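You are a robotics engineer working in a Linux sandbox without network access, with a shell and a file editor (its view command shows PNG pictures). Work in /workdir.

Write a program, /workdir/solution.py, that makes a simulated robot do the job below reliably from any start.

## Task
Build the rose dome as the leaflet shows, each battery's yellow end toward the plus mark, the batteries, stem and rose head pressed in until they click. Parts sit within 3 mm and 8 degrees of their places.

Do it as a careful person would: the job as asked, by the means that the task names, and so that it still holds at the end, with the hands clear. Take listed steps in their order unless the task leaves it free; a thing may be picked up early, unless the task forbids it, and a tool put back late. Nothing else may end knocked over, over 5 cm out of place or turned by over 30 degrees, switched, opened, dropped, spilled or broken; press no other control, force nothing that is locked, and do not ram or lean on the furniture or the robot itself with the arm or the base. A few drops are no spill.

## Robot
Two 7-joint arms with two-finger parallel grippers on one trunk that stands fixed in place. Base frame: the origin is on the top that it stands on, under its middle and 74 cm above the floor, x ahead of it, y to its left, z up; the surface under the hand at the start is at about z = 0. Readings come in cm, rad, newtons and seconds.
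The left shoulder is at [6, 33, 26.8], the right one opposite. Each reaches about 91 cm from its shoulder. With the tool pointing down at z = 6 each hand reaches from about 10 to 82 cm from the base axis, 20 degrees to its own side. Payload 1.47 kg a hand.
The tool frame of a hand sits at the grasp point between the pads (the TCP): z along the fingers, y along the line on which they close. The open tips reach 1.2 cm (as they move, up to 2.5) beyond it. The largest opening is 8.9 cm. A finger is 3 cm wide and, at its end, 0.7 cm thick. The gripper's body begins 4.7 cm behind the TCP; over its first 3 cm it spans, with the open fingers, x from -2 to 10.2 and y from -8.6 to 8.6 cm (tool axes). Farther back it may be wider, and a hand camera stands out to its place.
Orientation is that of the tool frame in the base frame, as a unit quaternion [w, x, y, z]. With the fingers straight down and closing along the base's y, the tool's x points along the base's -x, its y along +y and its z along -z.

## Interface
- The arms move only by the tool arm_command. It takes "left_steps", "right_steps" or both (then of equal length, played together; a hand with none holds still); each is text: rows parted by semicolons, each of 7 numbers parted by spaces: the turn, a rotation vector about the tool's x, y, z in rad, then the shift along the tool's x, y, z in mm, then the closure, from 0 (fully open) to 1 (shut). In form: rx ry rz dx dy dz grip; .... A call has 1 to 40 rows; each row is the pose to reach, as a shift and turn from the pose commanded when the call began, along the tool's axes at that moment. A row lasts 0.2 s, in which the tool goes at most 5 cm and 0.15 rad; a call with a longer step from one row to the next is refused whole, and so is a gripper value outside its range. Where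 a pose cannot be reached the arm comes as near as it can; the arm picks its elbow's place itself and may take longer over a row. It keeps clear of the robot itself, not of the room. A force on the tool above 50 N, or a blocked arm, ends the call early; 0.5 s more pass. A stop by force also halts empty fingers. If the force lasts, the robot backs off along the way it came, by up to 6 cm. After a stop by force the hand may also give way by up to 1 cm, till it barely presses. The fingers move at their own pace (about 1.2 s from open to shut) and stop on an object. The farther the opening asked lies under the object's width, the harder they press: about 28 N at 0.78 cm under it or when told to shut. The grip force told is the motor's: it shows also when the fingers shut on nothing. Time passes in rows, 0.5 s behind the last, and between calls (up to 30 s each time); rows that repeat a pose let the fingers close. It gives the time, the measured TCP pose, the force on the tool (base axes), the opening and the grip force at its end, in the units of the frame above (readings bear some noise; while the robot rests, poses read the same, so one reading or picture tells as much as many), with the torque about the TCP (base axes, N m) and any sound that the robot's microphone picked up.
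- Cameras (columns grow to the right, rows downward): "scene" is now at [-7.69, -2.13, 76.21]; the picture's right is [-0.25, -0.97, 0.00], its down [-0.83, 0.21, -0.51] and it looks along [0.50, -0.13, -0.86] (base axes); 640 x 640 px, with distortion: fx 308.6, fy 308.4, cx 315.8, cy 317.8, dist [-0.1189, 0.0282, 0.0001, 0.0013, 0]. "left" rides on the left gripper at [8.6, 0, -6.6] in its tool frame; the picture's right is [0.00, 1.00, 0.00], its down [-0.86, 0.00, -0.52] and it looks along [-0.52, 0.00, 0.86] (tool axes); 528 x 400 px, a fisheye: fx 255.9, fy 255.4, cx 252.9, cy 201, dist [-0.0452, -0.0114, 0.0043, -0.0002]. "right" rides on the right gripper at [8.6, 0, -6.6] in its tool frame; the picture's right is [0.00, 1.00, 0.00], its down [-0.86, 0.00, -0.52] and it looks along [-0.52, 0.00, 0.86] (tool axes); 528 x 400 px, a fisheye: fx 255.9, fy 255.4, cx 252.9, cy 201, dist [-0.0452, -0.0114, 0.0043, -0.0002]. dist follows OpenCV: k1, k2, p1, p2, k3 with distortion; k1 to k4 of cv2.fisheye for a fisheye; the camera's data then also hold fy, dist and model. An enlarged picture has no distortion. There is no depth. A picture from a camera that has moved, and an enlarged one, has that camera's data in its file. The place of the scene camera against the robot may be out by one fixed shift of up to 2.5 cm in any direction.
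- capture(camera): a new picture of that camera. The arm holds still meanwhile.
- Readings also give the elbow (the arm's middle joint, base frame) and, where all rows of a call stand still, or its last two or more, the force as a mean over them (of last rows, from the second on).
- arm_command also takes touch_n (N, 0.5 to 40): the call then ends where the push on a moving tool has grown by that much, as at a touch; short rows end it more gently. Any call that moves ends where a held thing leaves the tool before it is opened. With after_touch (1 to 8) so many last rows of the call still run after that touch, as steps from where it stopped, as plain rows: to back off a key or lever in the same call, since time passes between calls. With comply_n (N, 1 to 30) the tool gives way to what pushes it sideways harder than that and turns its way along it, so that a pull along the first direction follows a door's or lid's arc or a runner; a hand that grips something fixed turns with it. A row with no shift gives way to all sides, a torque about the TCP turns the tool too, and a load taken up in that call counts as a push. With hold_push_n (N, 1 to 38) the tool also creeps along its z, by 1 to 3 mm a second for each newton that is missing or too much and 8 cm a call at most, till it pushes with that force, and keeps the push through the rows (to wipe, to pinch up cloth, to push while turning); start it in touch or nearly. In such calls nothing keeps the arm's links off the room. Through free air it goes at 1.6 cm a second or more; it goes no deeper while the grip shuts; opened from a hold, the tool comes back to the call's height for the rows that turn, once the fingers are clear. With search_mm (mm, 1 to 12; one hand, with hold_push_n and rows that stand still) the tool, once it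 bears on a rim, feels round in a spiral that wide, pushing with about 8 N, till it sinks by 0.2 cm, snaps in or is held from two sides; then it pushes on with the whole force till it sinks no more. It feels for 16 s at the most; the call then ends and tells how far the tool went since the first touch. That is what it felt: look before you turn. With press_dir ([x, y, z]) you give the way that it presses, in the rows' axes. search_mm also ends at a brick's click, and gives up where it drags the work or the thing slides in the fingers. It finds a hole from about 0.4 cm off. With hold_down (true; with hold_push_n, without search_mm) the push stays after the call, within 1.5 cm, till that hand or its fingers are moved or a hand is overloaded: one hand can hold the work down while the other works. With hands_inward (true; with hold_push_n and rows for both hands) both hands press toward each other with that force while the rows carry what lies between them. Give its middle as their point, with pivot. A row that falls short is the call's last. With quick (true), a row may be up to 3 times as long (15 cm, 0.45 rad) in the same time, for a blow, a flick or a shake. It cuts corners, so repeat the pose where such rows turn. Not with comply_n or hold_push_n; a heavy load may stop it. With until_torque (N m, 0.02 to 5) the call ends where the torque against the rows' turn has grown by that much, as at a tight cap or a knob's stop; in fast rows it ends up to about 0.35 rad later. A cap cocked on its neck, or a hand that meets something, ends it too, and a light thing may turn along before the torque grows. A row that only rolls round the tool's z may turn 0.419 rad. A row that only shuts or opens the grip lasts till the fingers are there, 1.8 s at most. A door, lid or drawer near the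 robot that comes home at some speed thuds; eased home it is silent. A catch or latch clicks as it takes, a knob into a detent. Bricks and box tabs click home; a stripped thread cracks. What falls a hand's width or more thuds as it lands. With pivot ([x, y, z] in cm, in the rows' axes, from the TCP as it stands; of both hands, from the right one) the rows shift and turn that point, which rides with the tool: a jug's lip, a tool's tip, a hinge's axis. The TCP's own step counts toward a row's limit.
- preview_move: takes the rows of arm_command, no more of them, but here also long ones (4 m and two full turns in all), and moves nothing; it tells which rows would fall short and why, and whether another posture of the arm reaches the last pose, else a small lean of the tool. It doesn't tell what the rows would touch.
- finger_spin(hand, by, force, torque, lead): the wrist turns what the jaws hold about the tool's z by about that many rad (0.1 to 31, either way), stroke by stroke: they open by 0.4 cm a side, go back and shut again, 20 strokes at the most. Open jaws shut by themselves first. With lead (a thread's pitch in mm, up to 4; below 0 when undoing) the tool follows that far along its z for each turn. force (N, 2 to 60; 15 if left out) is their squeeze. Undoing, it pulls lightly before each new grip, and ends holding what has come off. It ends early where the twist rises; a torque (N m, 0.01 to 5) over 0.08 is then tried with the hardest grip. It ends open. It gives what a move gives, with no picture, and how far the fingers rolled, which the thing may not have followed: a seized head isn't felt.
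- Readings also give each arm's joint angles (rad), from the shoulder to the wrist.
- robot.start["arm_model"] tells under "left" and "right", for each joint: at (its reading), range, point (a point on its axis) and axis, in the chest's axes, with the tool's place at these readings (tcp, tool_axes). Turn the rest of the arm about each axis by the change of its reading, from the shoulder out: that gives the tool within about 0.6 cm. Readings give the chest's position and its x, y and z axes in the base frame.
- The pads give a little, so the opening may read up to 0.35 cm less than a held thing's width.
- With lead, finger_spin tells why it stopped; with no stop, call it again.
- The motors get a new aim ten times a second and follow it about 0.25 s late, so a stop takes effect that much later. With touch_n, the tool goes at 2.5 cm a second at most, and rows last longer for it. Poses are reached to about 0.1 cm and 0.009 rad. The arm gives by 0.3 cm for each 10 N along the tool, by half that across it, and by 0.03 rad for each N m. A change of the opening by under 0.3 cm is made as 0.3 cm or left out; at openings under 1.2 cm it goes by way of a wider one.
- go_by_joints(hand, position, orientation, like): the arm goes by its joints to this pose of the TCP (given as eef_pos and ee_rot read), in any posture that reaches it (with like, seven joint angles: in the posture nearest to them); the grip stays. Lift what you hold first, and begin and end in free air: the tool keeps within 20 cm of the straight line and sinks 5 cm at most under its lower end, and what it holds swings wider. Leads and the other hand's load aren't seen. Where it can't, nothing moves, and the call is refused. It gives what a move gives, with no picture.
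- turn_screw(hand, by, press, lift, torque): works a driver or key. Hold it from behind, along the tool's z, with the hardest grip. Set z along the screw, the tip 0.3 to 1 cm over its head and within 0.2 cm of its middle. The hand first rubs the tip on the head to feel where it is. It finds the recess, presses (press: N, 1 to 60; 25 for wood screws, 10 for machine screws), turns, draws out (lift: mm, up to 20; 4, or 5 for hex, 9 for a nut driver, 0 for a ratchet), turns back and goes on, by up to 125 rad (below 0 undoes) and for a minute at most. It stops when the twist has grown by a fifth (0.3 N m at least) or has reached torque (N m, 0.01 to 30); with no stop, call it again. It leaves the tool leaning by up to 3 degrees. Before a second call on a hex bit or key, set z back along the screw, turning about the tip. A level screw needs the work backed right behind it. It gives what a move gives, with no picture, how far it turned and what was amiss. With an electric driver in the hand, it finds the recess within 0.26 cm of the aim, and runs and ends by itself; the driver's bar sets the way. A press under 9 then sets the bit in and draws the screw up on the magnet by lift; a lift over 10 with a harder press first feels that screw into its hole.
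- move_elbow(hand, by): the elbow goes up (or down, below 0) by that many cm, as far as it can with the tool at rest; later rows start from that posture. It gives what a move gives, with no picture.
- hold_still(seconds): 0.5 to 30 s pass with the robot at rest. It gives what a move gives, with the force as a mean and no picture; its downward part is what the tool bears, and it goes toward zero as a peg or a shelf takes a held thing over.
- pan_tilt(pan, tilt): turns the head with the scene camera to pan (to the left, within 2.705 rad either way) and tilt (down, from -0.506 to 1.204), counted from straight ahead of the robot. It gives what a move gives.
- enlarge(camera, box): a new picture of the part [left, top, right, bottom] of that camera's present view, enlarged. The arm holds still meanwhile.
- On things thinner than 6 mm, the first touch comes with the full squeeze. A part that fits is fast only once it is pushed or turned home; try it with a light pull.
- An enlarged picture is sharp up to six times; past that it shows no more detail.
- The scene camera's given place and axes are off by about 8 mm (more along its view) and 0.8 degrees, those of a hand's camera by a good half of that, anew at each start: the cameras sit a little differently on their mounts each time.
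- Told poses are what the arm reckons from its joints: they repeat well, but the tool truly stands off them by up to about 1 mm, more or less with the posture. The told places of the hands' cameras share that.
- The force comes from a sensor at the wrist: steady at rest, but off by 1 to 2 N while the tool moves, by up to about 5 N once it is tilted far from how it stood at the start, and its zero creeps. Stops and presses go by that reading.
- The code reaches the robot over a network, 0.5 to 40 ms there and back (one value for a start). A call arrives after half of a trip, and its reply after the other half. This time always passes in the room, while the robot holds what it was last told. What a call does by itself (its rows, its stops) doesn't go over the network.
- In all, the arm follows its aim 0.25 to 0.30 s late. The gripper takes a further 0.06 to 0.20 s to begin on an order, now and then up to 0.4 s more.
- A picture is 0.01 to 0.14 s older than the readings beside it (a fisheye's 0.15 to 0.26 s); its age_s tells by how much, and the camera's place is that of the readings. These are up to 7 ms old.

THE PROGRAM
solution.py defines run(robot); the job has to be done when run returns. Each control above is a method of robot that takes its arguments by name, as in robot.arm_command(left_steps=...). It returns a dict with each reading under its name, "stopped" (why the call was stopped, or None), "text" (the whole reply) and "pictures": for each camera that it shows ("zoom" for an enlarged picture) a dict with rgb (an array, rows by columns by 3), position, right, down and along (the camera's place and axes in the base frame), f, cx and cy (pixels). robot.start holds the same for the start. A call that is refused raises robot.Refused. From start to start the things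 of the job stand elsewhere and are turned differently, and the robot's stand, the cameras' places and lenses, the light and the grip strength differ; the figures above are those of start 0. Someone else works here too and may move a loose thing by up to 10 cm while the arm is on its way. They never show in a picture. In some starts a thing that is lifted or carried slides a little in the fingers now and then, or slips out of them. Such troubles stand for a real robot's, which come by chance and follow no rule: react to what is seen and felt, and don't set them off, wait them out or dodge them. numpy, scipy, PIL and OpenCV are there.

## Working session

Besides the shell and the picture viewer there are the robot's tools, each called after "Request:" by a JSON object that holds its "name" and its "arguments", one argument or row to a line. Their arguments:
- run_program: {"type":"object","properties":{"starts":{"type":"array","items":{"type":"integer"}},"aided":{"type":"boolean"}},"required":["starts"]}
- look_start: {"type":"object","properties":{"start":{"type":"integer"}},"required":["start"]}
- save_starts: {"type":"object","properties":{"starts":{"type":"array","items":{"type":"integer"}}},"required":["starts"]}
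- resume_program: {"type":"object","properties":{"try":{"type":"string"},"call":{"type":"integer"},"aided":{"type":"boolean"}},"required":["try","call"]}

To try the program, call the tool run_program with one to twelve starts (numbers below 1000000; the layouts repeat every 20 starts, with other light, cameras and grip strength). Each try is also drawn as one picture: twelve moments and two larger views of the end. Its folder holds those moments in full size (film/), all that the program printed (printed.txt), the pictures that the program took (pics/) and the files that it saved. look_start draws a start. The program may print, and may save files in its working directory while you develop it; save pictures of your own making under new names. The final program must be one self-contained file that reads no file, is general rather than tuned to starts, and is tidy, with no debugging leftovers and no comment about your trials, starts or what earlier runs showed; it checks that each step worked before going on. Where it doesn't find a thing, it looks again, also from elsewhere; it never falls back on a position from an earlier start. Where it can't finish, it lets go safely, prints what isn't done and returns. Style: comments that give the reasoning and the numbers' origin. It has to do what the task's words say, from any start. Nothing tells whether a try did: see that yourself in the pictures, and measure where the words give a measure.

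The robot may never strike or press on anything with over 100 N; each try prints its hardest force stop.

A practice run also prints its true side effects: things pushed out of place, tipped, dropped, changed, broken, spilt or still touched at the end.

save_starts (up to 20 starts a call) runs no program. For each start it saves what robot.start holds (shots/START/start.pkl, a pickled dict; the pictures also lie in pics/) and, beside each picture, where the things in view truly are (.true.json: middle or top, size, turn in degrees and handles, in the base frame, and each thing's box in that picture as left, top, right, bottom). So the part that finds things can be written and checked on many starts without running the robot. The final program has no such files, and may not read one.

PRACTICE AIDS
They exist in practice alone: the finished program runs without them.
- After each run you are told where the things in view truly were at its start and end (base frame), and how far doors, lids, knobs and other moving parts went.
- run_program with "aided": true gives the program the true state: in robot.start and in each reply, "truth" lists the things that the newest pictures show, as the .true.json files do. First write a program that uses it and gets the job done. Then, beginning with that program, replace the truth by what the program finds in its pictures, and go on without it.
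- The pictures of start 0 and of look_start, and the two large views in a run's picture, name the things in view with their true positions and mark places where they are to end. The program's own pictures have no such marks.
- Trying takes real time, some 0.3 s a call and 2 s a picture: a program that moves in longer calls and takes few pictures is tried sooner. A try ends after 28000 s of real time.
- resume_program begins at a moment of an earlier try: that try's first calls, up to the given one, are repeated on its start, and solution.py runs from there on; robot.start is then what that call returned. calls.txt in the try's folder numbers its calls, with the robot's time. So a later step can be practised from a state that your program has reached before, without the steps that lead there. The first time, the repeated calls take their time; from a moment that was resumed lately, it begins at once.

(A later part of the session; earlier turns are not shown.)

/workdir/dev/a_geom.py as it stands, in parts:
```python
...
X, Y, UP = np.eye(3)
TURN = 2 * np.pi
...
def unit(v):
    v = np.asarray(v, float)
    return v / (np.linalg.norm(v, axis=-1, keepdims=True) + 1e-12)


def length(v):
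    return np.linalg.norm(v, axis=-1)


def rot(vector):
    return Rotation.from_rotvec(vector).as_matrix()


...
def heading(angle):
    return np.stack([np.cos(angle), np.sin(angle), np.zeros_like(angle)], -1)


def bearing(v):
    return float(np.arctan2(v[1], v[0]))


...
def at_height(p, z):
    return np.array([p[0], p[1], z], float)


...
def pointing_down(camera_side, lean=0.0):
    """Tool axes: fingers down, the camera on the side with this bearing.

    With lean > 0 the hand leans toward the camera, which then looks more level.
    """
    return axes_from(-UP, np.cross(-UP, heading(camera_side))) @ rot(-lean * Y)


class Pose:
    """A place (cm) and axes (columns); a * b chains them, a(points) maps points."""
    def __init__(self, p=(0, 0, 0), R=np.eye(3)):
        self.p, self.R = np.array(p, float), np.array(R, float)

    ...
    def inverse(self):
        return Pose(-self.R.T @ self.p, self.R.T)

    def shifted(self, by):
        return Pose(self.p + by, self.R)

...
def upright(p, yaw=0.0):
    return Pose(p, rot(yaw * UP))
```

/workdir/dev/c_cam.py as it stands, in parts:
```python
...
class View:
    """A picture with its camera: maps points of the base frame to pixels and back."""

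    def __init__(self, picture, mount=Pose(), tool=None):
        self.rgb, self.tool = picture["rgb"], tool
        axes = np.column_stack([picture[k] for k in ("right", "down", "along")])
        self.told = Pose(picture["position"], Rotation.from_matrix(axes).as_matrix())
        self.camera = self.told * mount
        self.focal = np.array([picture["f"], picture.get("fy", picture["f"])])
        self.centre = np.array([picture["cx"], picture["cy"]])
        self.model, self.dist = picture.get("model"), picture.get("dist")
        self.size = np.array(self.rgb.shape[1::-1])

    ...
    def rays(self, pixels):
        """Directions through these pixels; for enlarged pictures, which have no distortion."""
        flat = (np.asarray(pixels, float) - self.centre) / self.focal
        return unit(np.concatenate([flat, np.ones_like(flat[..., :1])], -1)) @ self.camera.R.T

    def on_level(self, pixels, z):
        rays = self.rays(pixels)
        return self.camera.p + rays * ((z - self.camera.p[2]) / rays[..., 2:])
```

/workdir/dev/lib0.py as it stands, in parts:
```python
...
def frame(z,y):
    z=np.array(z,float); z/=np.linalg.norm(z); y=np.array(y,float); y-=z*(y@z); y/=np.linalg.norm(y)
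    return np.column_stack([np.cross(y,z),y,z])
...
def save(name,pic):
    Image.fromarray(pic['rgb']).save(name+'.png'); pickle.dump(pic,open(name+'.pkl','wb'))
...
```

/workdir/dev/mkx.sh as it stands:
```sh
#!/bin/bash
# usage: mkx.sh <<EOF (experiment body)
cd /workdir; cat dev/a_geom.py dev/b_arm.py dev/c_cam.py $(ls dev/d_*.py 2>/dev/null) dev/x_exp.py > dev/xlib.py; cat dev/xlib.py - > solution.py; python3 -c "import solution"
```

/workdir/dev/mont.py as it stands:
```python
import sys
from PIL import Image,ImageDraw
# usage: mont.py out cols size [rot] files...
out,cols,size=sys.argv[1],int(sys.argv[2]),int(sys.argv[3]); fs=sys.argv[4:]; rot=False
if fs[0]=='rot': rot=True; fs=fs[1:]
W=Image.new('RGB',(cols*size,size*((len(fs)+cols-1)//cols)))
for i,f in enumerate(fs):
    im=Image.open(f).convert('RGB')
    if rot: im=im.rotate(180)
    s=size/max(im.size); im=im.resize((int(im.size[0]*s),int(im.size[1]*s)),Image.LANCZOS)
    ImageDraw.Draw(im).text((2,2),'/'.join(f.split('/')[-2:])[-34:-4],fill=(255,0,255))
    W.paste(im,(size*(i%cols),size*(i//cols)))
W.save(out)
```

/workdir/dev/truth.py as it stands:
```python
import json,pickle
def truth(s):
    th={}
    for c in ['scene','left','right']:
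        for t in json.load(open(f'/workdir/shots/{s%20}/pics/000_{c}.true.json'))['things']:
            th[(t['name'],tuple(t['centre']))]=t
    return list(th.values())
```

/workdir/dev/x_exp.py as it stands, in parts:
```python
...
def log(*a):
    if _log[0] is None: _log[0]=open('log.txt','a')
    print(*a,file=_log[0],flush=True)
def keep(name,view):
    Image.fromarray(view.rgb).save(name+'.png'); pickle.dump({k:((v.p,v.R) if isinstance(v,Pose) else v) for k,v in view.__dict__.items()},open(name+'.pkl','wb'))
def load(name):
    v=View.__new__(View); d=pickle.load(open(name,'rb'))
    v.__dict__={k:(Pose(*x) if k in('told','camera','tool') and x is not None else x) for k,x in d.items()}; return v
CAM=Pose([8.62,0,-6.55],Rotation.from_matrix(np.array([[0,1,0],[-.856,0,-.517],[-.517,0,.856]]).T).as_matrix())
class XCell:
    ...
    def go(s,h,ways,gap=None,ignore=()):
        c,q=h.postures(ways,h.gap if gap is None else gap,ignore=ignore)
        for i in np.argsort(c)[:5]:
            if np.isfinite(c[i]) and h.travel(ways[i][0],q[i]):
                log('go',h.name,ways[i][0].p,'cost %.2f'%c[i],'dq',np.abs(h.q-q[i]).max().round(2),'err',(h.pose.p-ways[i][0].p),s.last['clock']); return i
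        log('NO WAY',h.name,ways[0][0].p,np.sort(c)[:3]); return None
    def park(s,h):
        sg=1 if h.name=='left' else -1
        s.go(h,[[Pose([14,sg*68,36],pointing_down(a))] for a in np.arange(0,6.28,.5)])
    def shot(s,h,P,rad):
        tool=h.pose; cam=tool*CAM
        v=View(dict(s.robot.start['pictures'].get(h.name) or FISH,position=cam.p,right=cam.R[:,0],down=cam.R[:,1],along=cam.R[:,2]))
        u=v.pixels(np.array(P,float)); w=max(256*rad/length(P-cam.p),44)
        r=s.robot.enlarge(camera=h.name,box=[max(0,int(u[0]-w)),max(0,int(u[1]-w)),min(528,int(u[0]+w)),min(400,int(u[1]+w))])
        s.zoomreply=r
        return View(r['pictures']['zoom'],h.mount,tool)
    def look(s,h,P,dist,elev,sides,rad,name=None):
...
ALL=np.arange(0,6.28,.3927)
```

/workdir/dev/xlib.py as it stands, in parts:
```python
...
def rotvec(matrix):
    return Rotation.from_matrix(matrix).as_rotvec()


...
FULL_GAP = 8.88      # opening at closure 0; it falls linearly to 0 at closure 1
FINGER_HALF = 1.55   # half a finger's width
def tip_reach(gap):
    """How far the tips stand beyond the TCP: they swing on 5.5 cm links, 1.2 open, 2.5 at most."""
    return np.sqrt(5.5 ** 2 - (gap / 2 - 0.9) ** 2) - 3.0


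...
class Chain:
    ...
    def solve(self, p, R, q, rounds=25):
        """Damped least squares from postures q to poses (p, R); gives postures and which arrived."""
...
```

View /tmp/a.png

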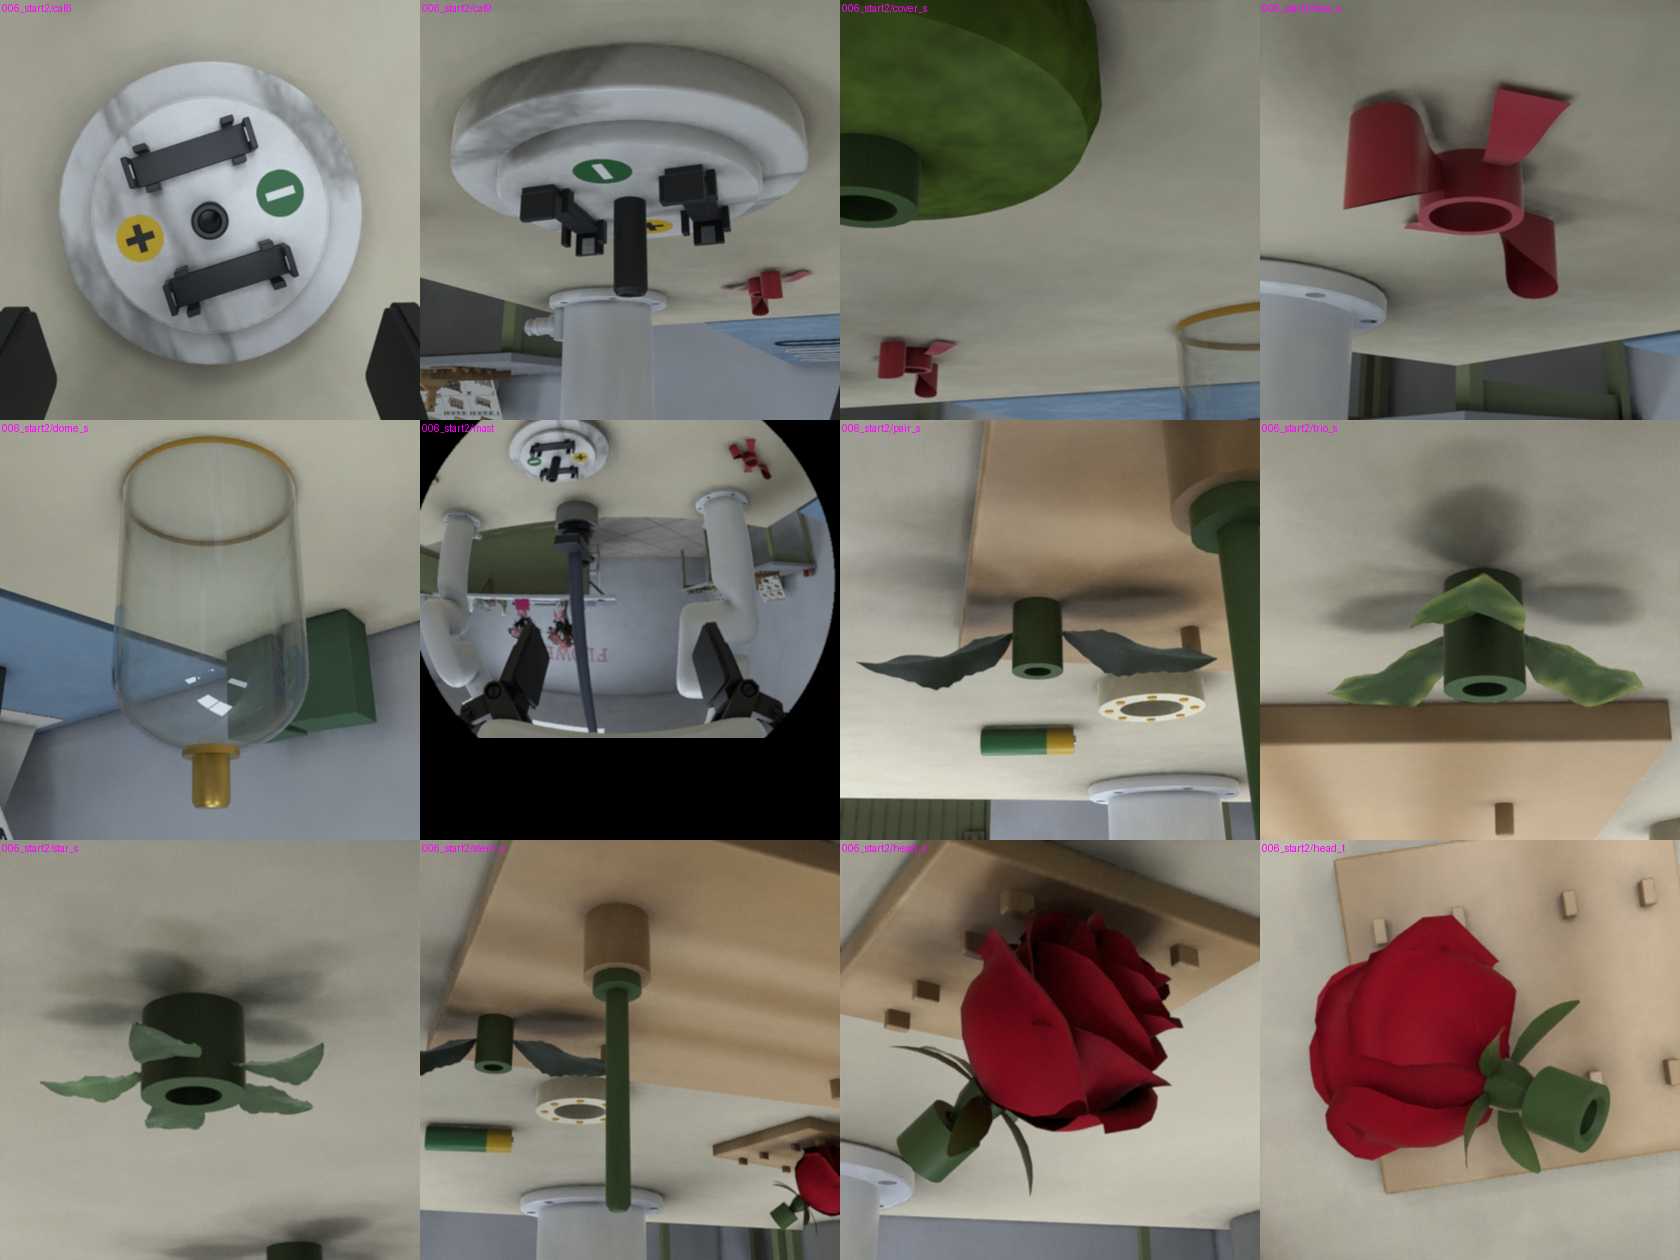

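```bash
cd /workdir; python3 - <<'E'
s=open('dev/c_cam.py').read()
s=s.replace('''    def __init__(self, picture, mount=Pose(), tool=None):
        self.rgb, self.tool = picture["rgb"], tool
''','''    def __init__(self, picture, mount=Pose(), tool=None, gap=FULL_GAP):
        self.rgb, self.tool, self.gap = picture["rgb"], tool, gap
''')
s+='''    @cached_property
    def shades(self):
        """Log of the colours, so that a step between two colours is the same in any light."""
        return np.log(cv2.GaussianBlur(self.rgb.astype(np.float32), (0, 0), 1.0) + 10)

    def scale(self, point):
        """Pixels per cm at this point."""
        return self.focal[0] / (self.camera.axis @ (point - self.camera.p))

    def shows(self, points):
        """Which points lie in the picture and not behind one of the camera's own fingers."""
        pixels = self.pixels(points)
        seen = ((pixels > 3) & (pixels < self.size - 4)).all(-1)
        if self.tool is not None:
            back, tip = self.tool.inverse(), tip_reach(self.gap)
            eye = back(self.camera.p)
            way = back(points) - eye + 1e-9
            for side in (1, -1):
                corners = np.array([[-FINGER_HALF - 0.1, side * (self.gap / 2 - 0.04), -9],
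                                    [FINGER_HALF + 0.1, side * (self.gap / 2 + 1.3), tip + 0.1]])
                hits = (corners[:, None] - eye) / way.reshape(-1, 3)
                enter, leave = hits.min(0).max(1), hits.max(0).min(1)
                seen &= ~((enter < leave) & (enter < 1.03)).reshape(seen.shape)
        return seen


def sample(image, pixels):
    pixels = np.asarray(pixels, np.float32)
    return cv2.remap(image, pixels[..., 0], pixels[..., 1], cv2.INTER_LINEAR,
                     borderMode=cv2.BORDER_REPLICATE)


# ---------------------------------------------------------------- fitting outlines

# An outline is a function from the eye's place, in the thing's own frame, to rows of 12
# numbers: a point on a visible edge, the edge's direction, the way out of the shape, and
# a cue, weights on log red, green and blue whose sum is higher inside than outside.
DARK = np.array([-0.33, -0.33, -0.33])
BRIGHT = -DARK
YELLOW = np.array([0.4, 0.4, -0.8])
GREEN = np.array([-1.0, 0.8, -0.2])
RED = np.array([0.8, -0.9, -0.1])
ANY = np.zeros(3)   # any change of colour


def edge_rows(points, along, out, cue):
    return np.hstack([np.broadcast_to(a, np.shape(points)) for a in (points, along, out, cue)])


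def rim(z, radius, cue, eye=None, side=1, middle=(0, 0), n=40):
    """A level circle; with eye only its near half (side 1) or far half (side -1)."""
    out = heading(np.arange(n) * TURN / n)
    if eye is not None:
        out = out[side * (out @ eye - radius) > 0.1 * length(eye[:2])]
    return edge_rows(at_height(middle, z) + radius * out, np.cross(UP, out), out, cue)


def stroke(a, b, out, cue, n=10):
    """A straight edge from a to b."""
    a, b = np.array(a, float), np.array(b, float)
    return edge_rows(a + np.linspace(0.08, 0.92, n)[:, None] * (b - a), unit(b - a), out, cue)


def flanks(low, high, radius, cue, eye, n=10):
    """The two straight sides of an upright cylinder; none when it is seen end on."""
    if length(eye[:2]) < max(1.5 * radius, 0.15 * abs(eye[2])):
        return np.zeros((0, 12))
    spread = np.arccos(radius / length(eye[:2]))
    outs = heading(bearing(eye) + np.array([spread, -spread]))
    return np.vstack([stroke(radius * out + low * UP, radius * out + high * UP, out, cue, n)
                      for out in outs])


def in_picture(view, pose, outline):
    """The outline's visible rows, with their pixels and outward normals in the picture."""
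    rows = outline(pose.inverse()(view.camera.p))
    rows = rows[view.shows(pose(rows[:, :3]))]
    pixels = view.pixels(pose(rows[:, :3]))
    along, out = (view.pixels(pose(rows[:, :3] + 0.01 * rows[:, k:k + 3])) - pixels for k in (3, 6))
    normals = unit(along)[:, ::-1] * [1, -1]
    return rows, pixels, normals * np.sign((normals * out).sum(1, keepdims=True))


def contrast(steps, cues):
    """How well colour steps (inside minus outside; last axis) agree with their cues."""
    return np.where(cues.any(-1), (steps * cues).sum(-1), length(steps) * 0.58)


def find_edges(view, pose, outline, reach):
    """For each outline point the best edge within reach cm, across the outline.

    Gives the points, the edges' pixels, their normals and their weights (0: no edge).
    """
    rows, pixels, normals = in_picture(view, pose, outline)
    if not len(rows):
        return rows[:, :3], pixels, normals, np.zeros(0)
    span = max(reach * view.scale(pose.p), 3.5)
    pitch = max(0.5, span / 30)
    across = np.arange(-span - 3 * pitch, span + 3 * pitch, pitch)
    grid = pixels[:, None] + across[:, None] * normals[:, None]
    sideways = normals[:, None, ::-1] * [1, -1]
    profile = sum(sample(view.shades, grid + s * sideways) for s in (-1.5, 0, 1.5)) / 3
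    blur = max(1.0, pitch)
    # Scaled so that a sharp edge gives about the size of its step.
    steps = -ndimage.gaussian_filter1d(profile, blur / pitch, axis=1, order=1) * (3 + 2 * blur) / pitch
    strength = contrast(steps, rows[:, None, 9:])
    peaks = (strength[:, 1:-1] >= strength[:, :-2]) & (strength[:, 1:-1] > strength[:, 2:])
    merit = np.sqrt(np.maximum(strength[:, 1:-1], 0)) * peaks * np.exp(-(across[1:-1] / span) ** 2)
    best, each = merit.argmax(1) + 1, np.arange(len(rows))
    left, top, right = (strength[each, best + k] for k in (-1, 0, 1))
    offset = across[best] + pitch * np.clip((left - right) / (2 * (left - 2 * top + right) - 1e-9), -1, 1)
    weights = np.clip((top - 0.05) / 0.12, 0, 1) * (merit.max(1) > 0)
    return rows[:, :3], pixels + offset[:, None] * normals, normals, weights


def solve_edges(misses, weights, spread, tolerance, start):
    """Robust Gauss-Newton: the numbers, expected within spread of 0, that make misses small."""
    x = start.copy()
    for _ in range(4):
        miss = misses(x)
        J = np.column_stack([(misses(x + 1e-4 * e) - miss) / 1e-4 for e in np.eye(len(x))])
        # Neighbouring edge points err together, so each counts as a quarter of a measurement.
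        w = weights / (1 + (miss / tolerance) ** 2) ** 2 / (2 * tolerance) ** 2
        x -= np.linalg.solve(J.T @ (J * w[:, None]) + np.diag(spread ** -2.0),
                             J.T @ (w * miss) + x / spread ** 2)
    return x


def fit(views, outline, guess, spread, reach=0.3, frame=np.eye(3)):
    """Move the pose guess till the outline lies on the edges in all views.

    spread: how far the guess may be off along (cm) and about (rad) the axes of frame.
    Gives the pose and the share of the outline that has an edge on it.
    """
    def moved(x):
        return Pose(guess.p + frame @ x[:3], rot(frame @ x[3:]) @ guess.R)

    def misses(x):
        pose = moved(x)
        return np.concatenate([((view.pixels(pose(points)) - pixels) * normals).sum(1)
                               / view.scale(guess.p)
                               for view, (points, pixels, normals, _) in zip(views, found)])

    x, finest = np.zeros(6), 1.0 / min(view.scale(guess.p) for view in views)
    for share in (1, 0.7, 0.45, 0.3, 0.2, 0.2):
        found = [find_edges(view, moved(x), outline, reach * share) for view in views]
        weights = np.concatenate([f[3] for f in found])
        if weights.sum() < 6:
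            return guess, 0.0
        x = solve_edges(misses, weights, np.array(spread, float), max(reach * share / 3, finest), x)
    return moved(x), float(np.mean(weights * (np.abs(misses(x)) < max(0.035, 1.5 * finest))))


def search(view, outline, guesses, reach, level=UP):
    """Slide each guess across the picture by up to reach cm; gives the best pose and its score.

    The shift is made in the plane at right angles to level.
    """
    scale = view.scale(guesses[0].p)
    shrink = max(1.0, reach * scale / 40, scale / 30)
    image = cv2.GaussianBlur(view.shades, (0, 0), 0.6 * shrink)
    n = int(reach * scale / shrink) + 1
    shifts = np.mgrid[-n:n + 1, -n:n + 1].reshape(2, -1).T * shrink
    shifts = shifts[length(shifts) <= reach * scale + shrink]
    best = guesses[0], 0.0
    for guess in guesses:
        rows, pixels, normals = in_picture(view, guess, outline)
        if len(rows) < 8:
            continue
        grid, side = pixels[:, None] + shifts, 1.5 * shrink * normals[:, None]
        strength = contrast(sample(image, grid - side) - sample(image, grid + side), rows[:, None, 9:])
        score = np.tanh(strength / 0.25).mean(0)
        if score.max() > best[1]:
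            anchor = guess(rows[:, :3].mean(0))
            ray = view.rays(view.pixels(anchor) + shifts[score.argmax()])
            reached = view.camera.p + ray * (level @ (anchor - view.camera.p)) / (level @ ray)
            best = guess.shifted(reached - anchor), float(score.max())
    return best


'''
s=s.replace("(points - self.camera.p))\n\n\n    @cached","XX")
s=s.replace("rays[..., 2:])\n\n\n    @cached","rays[..., 2:])\n\n    @cached")
open('dev/c_cam.py','w').write(s)
s=open('dev/a_geom.py').read()
open('dev/a_geom.py','w').write("from functools import cached_property\n\n"+s)
s=open('dev/x_exp.py').read()
s=s.replace("for k,v in view.__dict__.items()}","for k,v in view.__dict__.items() if k!='shades'}").replace("for k,x in d.items()}; return v","for k,x in d.items()}; v.__dict__.setdefault('gap',8.88); return v").replace("h.mount,tool)","h.mount,tool,h.gap)")
s+='''
def draw(view,pose,outline,name=None,im=None,col=(255,0,255)):
    im=view.rgb.copy() if im is None else im
    for u in in_picture(view,pose,outline)[1]: cv2.circle(im,(int(round(u[0]*16)),int(round(u[1]*16))),20,col,-1,cv2.LINE_AA,4)
    if name: Image.fromarray(im).save(name+'.png')
    return im
'''
open('dev/x_exp.py','w').write(s)
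E
dev/mkx.sh </dev/null; cat > dev/cal0.py <<'E'
import sys; sys.path.insert(0,'dev')
from xlib import *
V=[load(f'runs/006_start2/cal{k}.pkl') for k in range(10)]
def model(d):
    zp,dx,dr,ro,pz,pr,zo,rp=d
    def o(eye):
        return np.vstack([rim(zp,dr,YELLOW,middle=(dx,0)),rim(zp,dr,GREEN,middle=(-dx,0)),rim(pz,pr,DARK,eye,-1)])
    return o
B=upright([21.7,-1.4,0],np.radians(-96))
for v in V[:8]:
    best=max([(search(v,model([2.8,3.2,1.05,7.4,6.4,.7,2,5.2]),[B],1.5))],key=lambda a:a[1]); print(best[0].p,best[1])
# triangulate blobs without a model
def blob(v,cue,th):
    m=(v.shades@cue.astype(np.float32))>th
    m=ndimage.binary_fill_holes(m); l,n=ndimage.label(m); k=np.argmax(np.bincount(l.ravel())[1:])+1
    yy,xx=np.nonzero(l==k); return np.array([xx.mean(),yy.mean()]),np.sqrt(len(xx)/np.pi)
U=[(blob(v,YELLOW,.55),blob(v,np.array([-1,1,0.]),.3)) for v in V[:9]]
def res(x):
    M=Pose(x[:3],rot(x[3:6])); return np.concatenate([np.concatenate([v.pixels(x[6:9],v.told*M)-a[0],v.pixels(x[9:],v.told*M)-b[0]]) for v,(a,b) in zip(V,U)])
r=least_squares(res,np.r_[np.zeros(6),21.7,-4,3,21.7,2,3],loss='soft_l1'); print(r.x,r.fun.reshape(-1,4).round(1)); print(length(r.x[6:9]-r.x[9:])/2,[u[0][1]/v.scale(r.x[6:9]) for u,v in zip(U,V)])
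E
python3 dev/cal0.py
```

```text
[21.857 -1.533 -0.   ] 0.5231555694325872
[21.709 -1.451 -0.   ] 0.5675058353903095
[21.662 -1.603  0.   ] 0.611545146245287
[21.74  -1.466  0.   ] 0.5244448094769797
[21.919 -1.752 -0.   ] 0.5019902091242084
[21.845 -1.317  0.   ] 0.52082241406841
[21.949 -1.69   0.   ] 0.677360897606111
[21.877 -1.913 -0.   ] 0.5543573677756786
[-0.184 -0.378  0.296 -0.009  0.012 -0.038 21.631 -4.908  2.397 21.918  1.916  2.39 ] [[ 0.7  0.3 -0.1 -0.5]
 [-2.6 -0.7 -0.8  0.1]
 [ 0.9 -0.2 -0.1  0.1]
 [ 0.3 -0.3  0.9 -0.2]
 [-0.8 -0.7 -1.6 -1.4]
 [ 0.1 -0.1  0.7 -0.7]
 [ 0.4  0.8  0.8 -0.4]
 [-0.1  0.6  0.3  1.3]
 [-8.9  1.9  0.1  1.3]]
3.4150579727025137 [np.float64(0.9731995012808289), np.float64(0.7979760937911656), np.float64(0.9565501454988915), np.float64(0.9906099979741665), np.float64(1.0175334485420116), np.float64(1.0087191884787108), np.float64(1.0549402080129435), np.float64(1.0486971513447474), np.float64(0.5410980634808347)]
```

```bash
cd /workdir; cat > dev/cal0.py <<'E'
import sys; sys.path.insert(0,'dev')
from xlib import *
V=[load(f'runs/006_start2/cal{k}.pkl') for k in range(10)]
def bundle(V,model,d0,pose,M0,spread,free_mount=True,reach=.25):
    nd=len(d0); x=np.zeros(12+nd)
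    def un(x): return Pose(pose.p+x[:3],rot(x[3:6])@pose.R), M0*Pose(x[6:9],rot(x[9:12])), d0+x[12:]
    for rc in np.array([1,.8,.6,.4,.3,.2,.2,.2])*reach:
        P,M,d=un(x); F=[]
        for v in V:
            v.camera=v.told*M; eye=P.inverse()(v.camera.p); rows=model(d)(eye); vis=v.shows(P(rows[:,:3]))
            # rows as linear function of the dims
            D=np.stack([ (lambda r:(r[:,:3]-rows[:,:3])/1e-5 if r.shape==rows.shape else 0*rows[:,:3])(model(d+1e-5*e)(eye)) for e in np.eye(nd)],-1)[vis]
            F.append((find_edges(v,P,model(d),rc),D,d))
        def misses(x):
            P,M,d=un(x)
            return np.concatenate([((v.pixels(P(f[0]+D@(d-dd)),v.told*M)-f[1])*f[2]).sum(1)/v.scale(pose.p) for v,(f,D,dd) in zip(V,F)])
        x=solve_edges(misses,np.concatenate([f[0][3] for f in F]),np.r_[spread,[.5]*3 if free_mount else [1e-6]*3,[.02]*3 if free_mount else [1e-6]*3,[.5]*nd],max(rc/3,.02),x)
    m=misses(x); P,M,d=un(x)
    for v in V: v.camera=v.told*M
    print('med miss',np.median(np.abs(m)).round(4),'pose',P.p,np.degrees(P.yaw).round(1),np.degrees(P.tilt).round(1),'dims',d)
    return P,M,d
if __name__=='__main__':
    def model(d):
        zp,dx,dr,pz,pr,hr,ro,zo,hy,hw,hz=d
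        def o(eye):
            return np.vstack([rim(zp,dr,YELLOW,middle=(dx,0)),rim(zp,dr,GREEN,middle=(-dx,0)),rim(pz,pr,DARK,eye,-1),flanks(zp+.5,pz,pr,DARK,eye),rim(pz,hr,DARK),rim(0,ro,ANY,eye,1)[:0]]+[stroke((-1.4,s*hy+t*hw,hz),(1.4,s*hy+t*hw,hz),t*Y,DARK) for s in(1,-1) for t in (1,-1) if (eye[1]-s*hy)*t<0])
        return o
    P,M,d=bundle(V,model,np.array([2.4,3.4,1.08,6.4,.7,.5,7.4,1.6,2.9,.65,2.7]),upright([21.75,-1.45,0],np.radians(-93)),Pose([-.18,-.37,.3],rot([-.009,.012,-.03])),[1,1,1e-4,1e-4,1e-4,.1])
    print(M.p,rotvec(M.R)); pickle.dump((M.p,M.R),open('/tmp/MR.pkl','wb'))
    for k in (0,3,6,9): draw(V[k],P,model(d),f'/tmp/c{k}')
E
python3 dev/cal0.py; python3 dev/mont.py /tmp/a.png 3 528 /tmp/c0.png /tmp/c6.png /tmp/c9.png
```

```text
med miss 0.0112 pose [21.78 -1.49 -0.  ] -95.1 0.0 dims [2.401 3.414 1.065 6.38  0.669 0.427 7.4   1.6   2.907 0.674 2.636]
[-0.021 -0.276  0.216] [-0.004  0.006  0.004]
```

View /tmp/a.png

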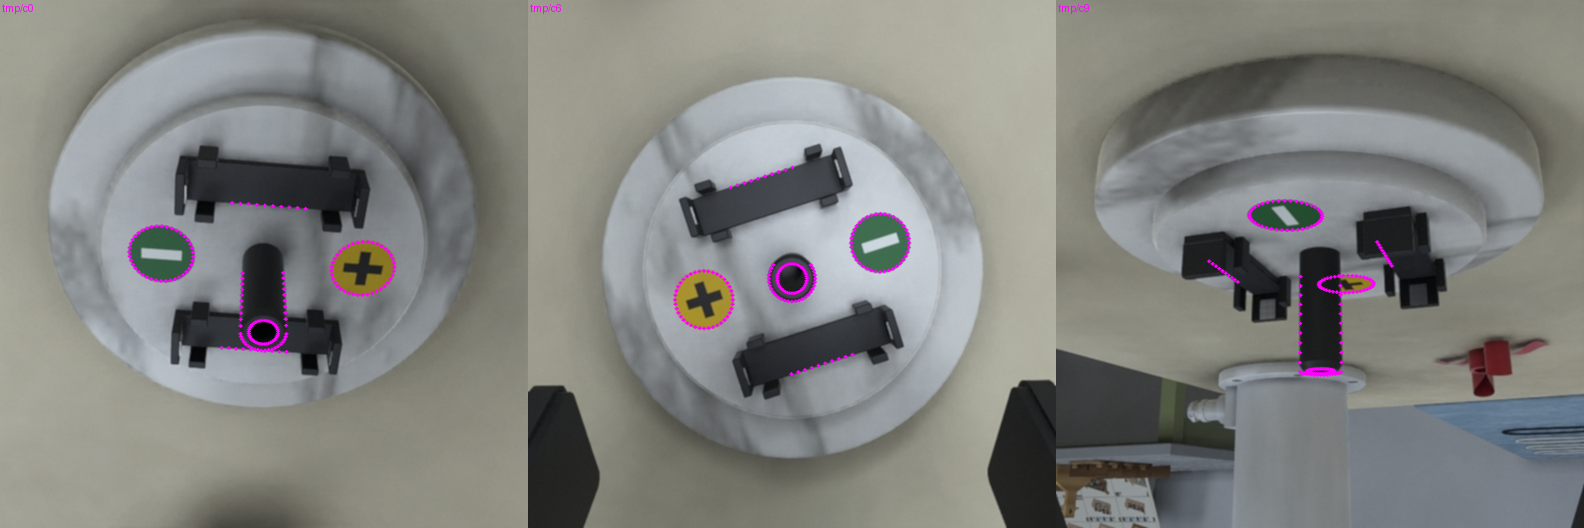

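```bash
cd /workdir; cat >> dev/c_cam.py <<'E'
def calibrate(views, poses, outline):
    """The camera's true pose in its told frame, from views of one thing that stands on the table.

    poses: the thing as fitted in each view alone, which pins down its edges there.
    Gives that mount and the thing's pose.
    """
    found = [find_edges(view, pose, outline, 0.06) for view, pose in zip(views, poses)]

    def unpack(x):
        return Pose(x[:3], rot(x[3:6])), upright(at_height(poses[0].p, 0) + x[6:9], poses[0].yaw + x[9])

    def misses(x):
        mount, pose = unpack(x)
        return np.concatenate([((view.pixels(pose(points), view.told * mount) - pixels) * normals).sum(1)
                               / view.scale(poses[0].p)
                               for view, (points, pixels, normals, _) in zip(views, found)])

    # A mount is off by about 5 mm and half a degree; the arm knows the table's height to 1 mm.
    spread = np.array([0.5, 0.5, 0.5, 0.01, 0.01, 0.01, 2, 2, 0.03, 0.2])
    x = np.zeros(10)
    for tolerance in (1.0, 0.3, 0.1):
        x = solve_edges(misses, np.concatenate([f[3] for f in found]), spread, tolerance, x)
    return unpack(x)


E
cat > dev/d_parts.py <<'E'
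# ---------------------------------------------------------------- the parts

# Sizes are in cm, measured on the parts with the calibrated hand cameras. Each part's frame
# has its origin in the middle of its foot and z up, as it stands in the finished dome.
DECK, POST_TOP, POST_R = 2.4, 6.4, 0.675   # base: its deck and the post in the middle
MARK_X, MARK_R = 3.41, 1.065               # the plus mark lies toward +x, the minus toward -x
CRADLE_Y, CRADLE_Z = 2.9, 2.63             # the floors of the two battery cradles


def base_outline(eye):
    rows = [rim(DECK, MARK_R, YELLOW, middle=(MARK_X, 0)), rim(DECK, MARK_R, GREEN, middle=(-MARK_X, 0)),
            rim(POST_TOP, POST_R, DARK, eye, -1, n=24), flanks(DECK + 0.5, POST_TOP, POST_R, DARK, eye)]
    for y in (CRADLE_Y, -CRADLE_Y):
        for side in (1, -1):
            z = DECK if side * (eye[1] - y) > 0 else CRADLE_Z
            edge = y + side * 0.675
            rows.append(stroke((-1.3, edge, z), (1.3, edge, z), side * Y, DARK, 6))
    return np.vstack(rows)


E
cat >> dev/x_exp.py <<'E'
def xcal(c,h,tag=''):
    t=c.T['base']; B=upright(at_height(t['centre'],0),np.radians(t['yaw'])); V=[];P=[]
    out=bearing(B.p-h.chain.shoulder)
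    for k,(a,e,d,off) in enumerate([(-2.0,59,24,0),(-1.0,80,22,9),(0,59,30,-11),(0,45,20,0),(1.0,75,26,-9),(2.0,59,22,9)]):
        ways=[]
        for da in (0,.3,-.3,.6,-.6):
            s=out+a+da; e_=np.radians(e); dd=heading(s)*np.cos(e_)+UP*np.sin(e_); R=pointing_down(s,np.radians(58.9)-e_)
            ways.append([Pose(B.p+3*UP+dd*d-R@CAM.p+off*R[:,1],R)])
        for w in ways:
            if c.go(h,[w]) is not None: break
        else: continue
        v=c.shot(h,B.p+3*UP,6.5); keep(f'cal{h.name}{k}{tag}',v)
        p,_=search(v,base_outline,[B],1.5); p,s=fit([v],base_outline,p,[1,1,1,.05,.05,.1]); V.append(v);P.append(p); log('  view',k,p.p,round(s,2))
    h.mount,B=calibrate(V,P,base_outline); log('MOUNT',h.name,h.mount.p,rotvec(h.mount.R),'base',B.p,np.degrees(B.yaw).round(2),'true',t['centre'],t['yaw'])
    return B
E
dev/mkx.sh <<'E'
def run(robot):
    c=XCell(robot); L,R=c.hands; T=c.T
    def tour(h,items):
        for n,d,r in items:
            for k,(e,off) in enumerate([(85,0),(25,0),(50,1.5)]):
                P=np.array(T[n]['centre']); a=np.radians(T[n]['yaw'])+off
                sides=[a+1.57,a-1.57] if n in('pair','head','battery0','bow') else bearing(P-h.chain.shoulder)+off+np.array([-.8,-.4,0])
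                if c.look(h,P,d,np.radians(e),sides,r,f'{n}_{k}') is None: c.look(h,P,d,np.radians(e),ALL,r,f'{n}_{k}')
    c.park(L); xcal(c,R)
    tour(R,[('battery0',16,3),('cover',22,6),('bow',18,5.5),('dome',35,12)])
    P=at_height(T['dome']['centre'],19.5)
    for k,e in enumerate([80,25]): c.look(R,P,15,np.radians(e),ALL,3,f'knob_{k}')
    c.park(R); xcal(c,L)
    tour(L,[('ring',16,3),('pair',16,5),('trio',15,3.3),('star',15,2.4),('stem',18,5),('head',16,4)])
    c.park(L)
    keep('scene',View(robot.capture(camera='scene')['pictures']['scene']))
E
```

```text
(no output)
```

Request:
{"name": "run_program", "arguments": {
  "starts": [10],
  "aided": true
}}

```text
start 10: the program ran to its end; ended at 162 s after 118 calls; force stops 0; side effects: none; picture: runs/007_start10/film.png
truly, at the start (base frame, cm): marble dome base middle [37.1, 13.6, 3.2], turned -106.0 degrees; moss cover middle [16.8, -0.2, 2.0], turned -3.0 degrees; light ring middle [35.1, -9.7, 0.6], turned -62.0 degrees; large leaf pair middle [57.6, 51.3, 0.9], turned -13.0 degrees; small leaf trio middle [33.0, 31.5, 0.9], turned -119.0 degrees; sepal star middle [18.2, 40.2, 0.6], turned -160.0 degrees; clear dome middle [48.1, -19.8, 10.4], turned -3.0 degrees; satin bow middle [15.0, -15.0, 1.4], turned 32.0 degrees; battery middle [22.6, 11.3, 0.7], turned -82.0 degrees; battery middle [50.9, 21.7, 0.7], turned -110.0 degrees; rose stem middle [47.8, 54.0, 5.1], turned -90.0 degrees; silk rose head middle [57.6, 45.3, 2.0], turned 78.0 degrees; leaflet middle [66.6, 10.2, 13.3], turned -87.0 degrees; peg board middle [43.8, 45.5, 1.4], turned -90.0 degrees; battery rest middle [28.3, 29.5, 0.6], turned -90.0 degrees
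truly, at the end (base frame, cm): marble dome base middle [37.1, 13.6, 3.2], turned -106.0 degrees; moss cover middle [16.8, -0.2, 2.0], turned -3.0 degrees; light ring middle [35.1, -9.7, 0.6], turned -62.0 degrees; large leaf pair middle [57.6, 51.3, 0.9], turned -13.0 degrees; small leaf trio middle [33.0, 31.5, 0.9], turned -119.0 degrees; sepal star middle [18.2, 40.2, 0.6], turned -160.0 degrees; clear dome middle [48.1, -19.8, 10.4], turned -3.0 degrees; satin bow middle [15.0, -15.0, 1.4], turned 32.0 degrees; battery middle [22.6, 11.3, 0.7], turned -82.0 degrees; battery middle [50.9, 21.7, 0.7], turned -110.0 degrees; rose stem middle [47.8, 54.0, 5.1], turned -90.0 degrees; silk rose head middle [57.6, 45.3, 2.0], turned 78.0 degrees
```

```bash
cd /workdir; d=$(ls -d runs/* | tail -1); grep -v '^go' $d/log.txt
```

```text
  view 0 [38.037 13.304  0.32 ] 0.92
  view 1 [37.447 14.22   0.314] 0.97
  view 2 [36.959 14.461  0.392] 0.83
  view 3 [36.943 14.408  0.102] 0.79
  view 4 [36.354 13.623  0.42 ] 0.91
  view 5 [36.478 12.987  0.34 ] 0.88
MOUNT right [0.758 0.376 0.521] [ 0.002 -0.004  0.004] base [37.143 13.477 -0.036] -106.63 true [37.1, 13.6, 3.2] -106.0
NO WAY right [26.257 11.811  6.833] [inf inf]
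refused right it found no way there; nothing moved
refused right it found no way there; nothing moved
refused right it found no way there; nothing moved
refused right it found no way there; nothing moved
refused right it found no way there; nothing moved
NO WAY right [ 12.086 -10.329   8.378] [inf inf]
NO WAY right [ 66.488 -29.761  24.563] [inf inf inf]
  view 0 [36.651 13.51  -0.119] 0.9
  view 1 [36.9   13.135  0.155] 0.94
  view 2 [37.282 13.258  0.121] 0.87
  view 3 [37.411 13.083  0.03 ] 0.84
  view 4 [37.402 13.714  0.263] 0.87
  view 5 [37.364 14.09   0.222] 0.85
MOUNT left [-0.214  0.515  0.193] [ 0.007  0.003 -0.002] base [37.    13.557 -0.011] -106.34 true [37.1, 13.6, 3.2] -106.0
NO WAY left [ 34.358 -13.318   6.733] [inf inf inf]
NO WAY left [30.673 34.183  6.169] [inf inf inf]
NO WAY left [14.774 41.138  5.869] [inf inf inf]
NO WAY left [18.237 40.306  6.953] [inf inf inf]
NO WAY left [18.312 40.2    6.953] [inf inf inf]
```

```bash
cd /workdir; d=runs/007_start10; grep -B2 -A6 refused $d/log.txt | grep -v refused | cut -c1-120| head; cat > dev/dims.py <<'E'
import sys,glob; sys.path.insert(0,'dev')
from xlib import *
from cal0 import bundle
from truth import truth
T={t['name'].split()[-1]:t for t in truth(10)[::-1]}
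def go(n,model,d0,key=None,pose=None,spread=(1,1,1e-4,1e-4,1e-4,1e-4),show=None):
    fs=sorted(glob.glob(f'runs/007_start10/{n}_?.pkl')); V=[load(f) for f in fs]; t=T[key or n]
    P=pose or upright(at_height(t['centre'],t['foot_top_z'][0]),np.radians(t['yaw']))
    M=V[0].told.inverse()*V[0].camera
    if n in('trio','pair','bow'): P=search(V[0],model(np.array(d0)),[P],1)[0]
    print(n,len(V),t['centre'],t['yaw'],end=' '); P,M,d=bundle(V,model,np.array(d0),P,M,spread,False)
    for k,v in enumerate(V): draw(v,P,model(d),f'/tmp/d_{n}{k}')
def tube(cue,hole=DARK):
    def m(d):
        h,r,ri=d
        return lambda eye: np.vstack([rim(h,ri,hole),rim(h,r,cue,eye,-1),rim(h,r,BRIGHT,eye,1),flanks(0,h,r,cue,eye),rim(0,r,cue,eye,1)])
    return m
go('pair',tube(GREEN),[1.8,.65,.35]); go('trio',tube(GREEN),[1.8,.65,.35]); go('star',tube(GREEN),[1.2,.65,.35])
go('bow',tube(RED,ANY),[1.8,1.5,1.2])
go('ring',lambda d:lambda eye:np.vstack([rim(d[0],d[1],BRIGHT),rim(d[0],d[2],DARK)]+[rim(d[5],d[4],YELLOW,middle=d[3]*heading(k*TURN/8),n=8) for k in range(8)]),[1,2.3,1.3,1.8,.2,1.05],spread=(1,1,1e-4,1e-4,1e-4,.3))
go('cover',lambda d:lambda eye:np.vstack([rim(d[0],d[1],-YELLOW),rim(d[0],d[2],DARK),rim(d[3],d[4],GREEN,eye,-1),rim(0,d[5],GREEN,eye,1),rim(d[3],d[1],DARK,eye,1)]),[4,1.2,.75,2.7,5.05,5.25])
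go('stem',lambda d:lambda eye:np.vstack([flanks(3.2,7.5,d[0],GREEN,eye),rim(d[1],d[0]-.05,GREEN,eye,-1),rim(d[2],d[3],GREEN,eye,-1),rim(d[4],d[3],GREEN,eye,1),flanks(d[4],d[2],d[3],GREEN,eye,4)]),[.28,7.7,2.1,.65,1.6])
go('knob',lambda d:lambda eye:np.vstack([rim(d[0],d[1]-.1,YELLOW,eye,-1),flanks(d[2],d[0],d[1],YELLOW,eye),rim(d[2],d[3],YELLOW,eye,-1),rim(d[4],d[3],YELLOW,eye,1)]),[20.8,1.0,18.3,1.5,18.0],'dome')
E
python3 dev/dims.py; python3 dev/mont.py /tmp/a.png 5 330 /tmp/d_pair[01].png /tmp/d_trio0.png /tmp/d_star0.png /tmp/d_ring[01].png /tmp/d_bow[012].png /tmp/d_cover[01].png /tmp/d_stem[12].png /tmp/d_knob[01].png
```

```text
go right [26.031 11.785  6.965] cost 0.83 dq 0.04 err [ 0.029  0.015 -0.015] 19.5
NO WAY right [26.257 11.811  6.833] [inf inf]
go right [22.6    7.607  6.833] cost 2.47 dq 0.07 err [ 0.01   0.023 -0.023] 27.8
go right [22.653 10.547  7.819] cost 1.71 dq 0.01 err [-0.003 -0.037 -0.029] 36.1
go right [15.881 -2.995 14.242] cost 4.38 dq 0.06 err [-0.051  0.025  0.038] 39.3
go right [19.652  8.474 10.669] cost 0.42 dq 0.03 err [-0.112 -0.004  0.001] 42.4
go right [15.08   4.079 13.715] cost 1.74 dq 0.07 err [-0.05  -0.019 -0.015] 44.1
go right [ 13.254 -12.211   9.657] cost 2.53 dq 0.08 err [-0.014 -0.019 -0.057] 49.4
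NO WAY right [ 12.086 -10.329   8.378] [inf inf]
pair 3 [57.6, 51.3, 0.9] -13.0 med miss 0.0215 pose [57.538 51.339 -0.   ] -13.0 0.0 dims [1.951 0.631 0.33 ]
trio 3 [33.0, 31.5, 0.9] -119.0 med miss 0.0249 pose [33.348 31.845  0.   ] -119.0 0.0 dims [1.94  0.649 0.348]
star 2 [18.2, 40.2, 0.6] -160.0 med miss 0.017 pose [18.313 40.325  0.   ] -160.0 0.0 dims [1.266 0.646 0.35 ]
bow 3 [15.0, -15.0, 1.4] 32.0 med miss 0.037 pose [ 14.964 -14.963  -0.   ] 32.0 0.0 dims [1.661 1.471 1.147]
ring 3 [35.1, -9.7, 0.6] -62.0 med miss 0.0099 pose [35.048 -9.677  0.   ] -62.4 0.0 dims [1.193 2.186 1.298 1.755 0.184 1.205]
cover 3 [16.8, -0.2, 2.0] -3.0 med miss 0.0352 pose [16.722 -0.184 -0.   ] -3.0 0.0 dims [3.897 1.212 0.753 2.692 5.018 5.264]
stem 3 [47.8, 54.0, 5.1] -90.0 med miss 0.0181 pose [47.685 53.906  1.2  ] -90.0 0.0 dims [0.284 7.698 2.017 0.635 1.625]
knob 2 [48.1, -19.8, 10.4] -3.0 med miss 0.0329 pose [ 48.188 -19.856  -0.   ] -3.0 0.0 dims [20.765  1.099 18.13   1.624 17.995]
```

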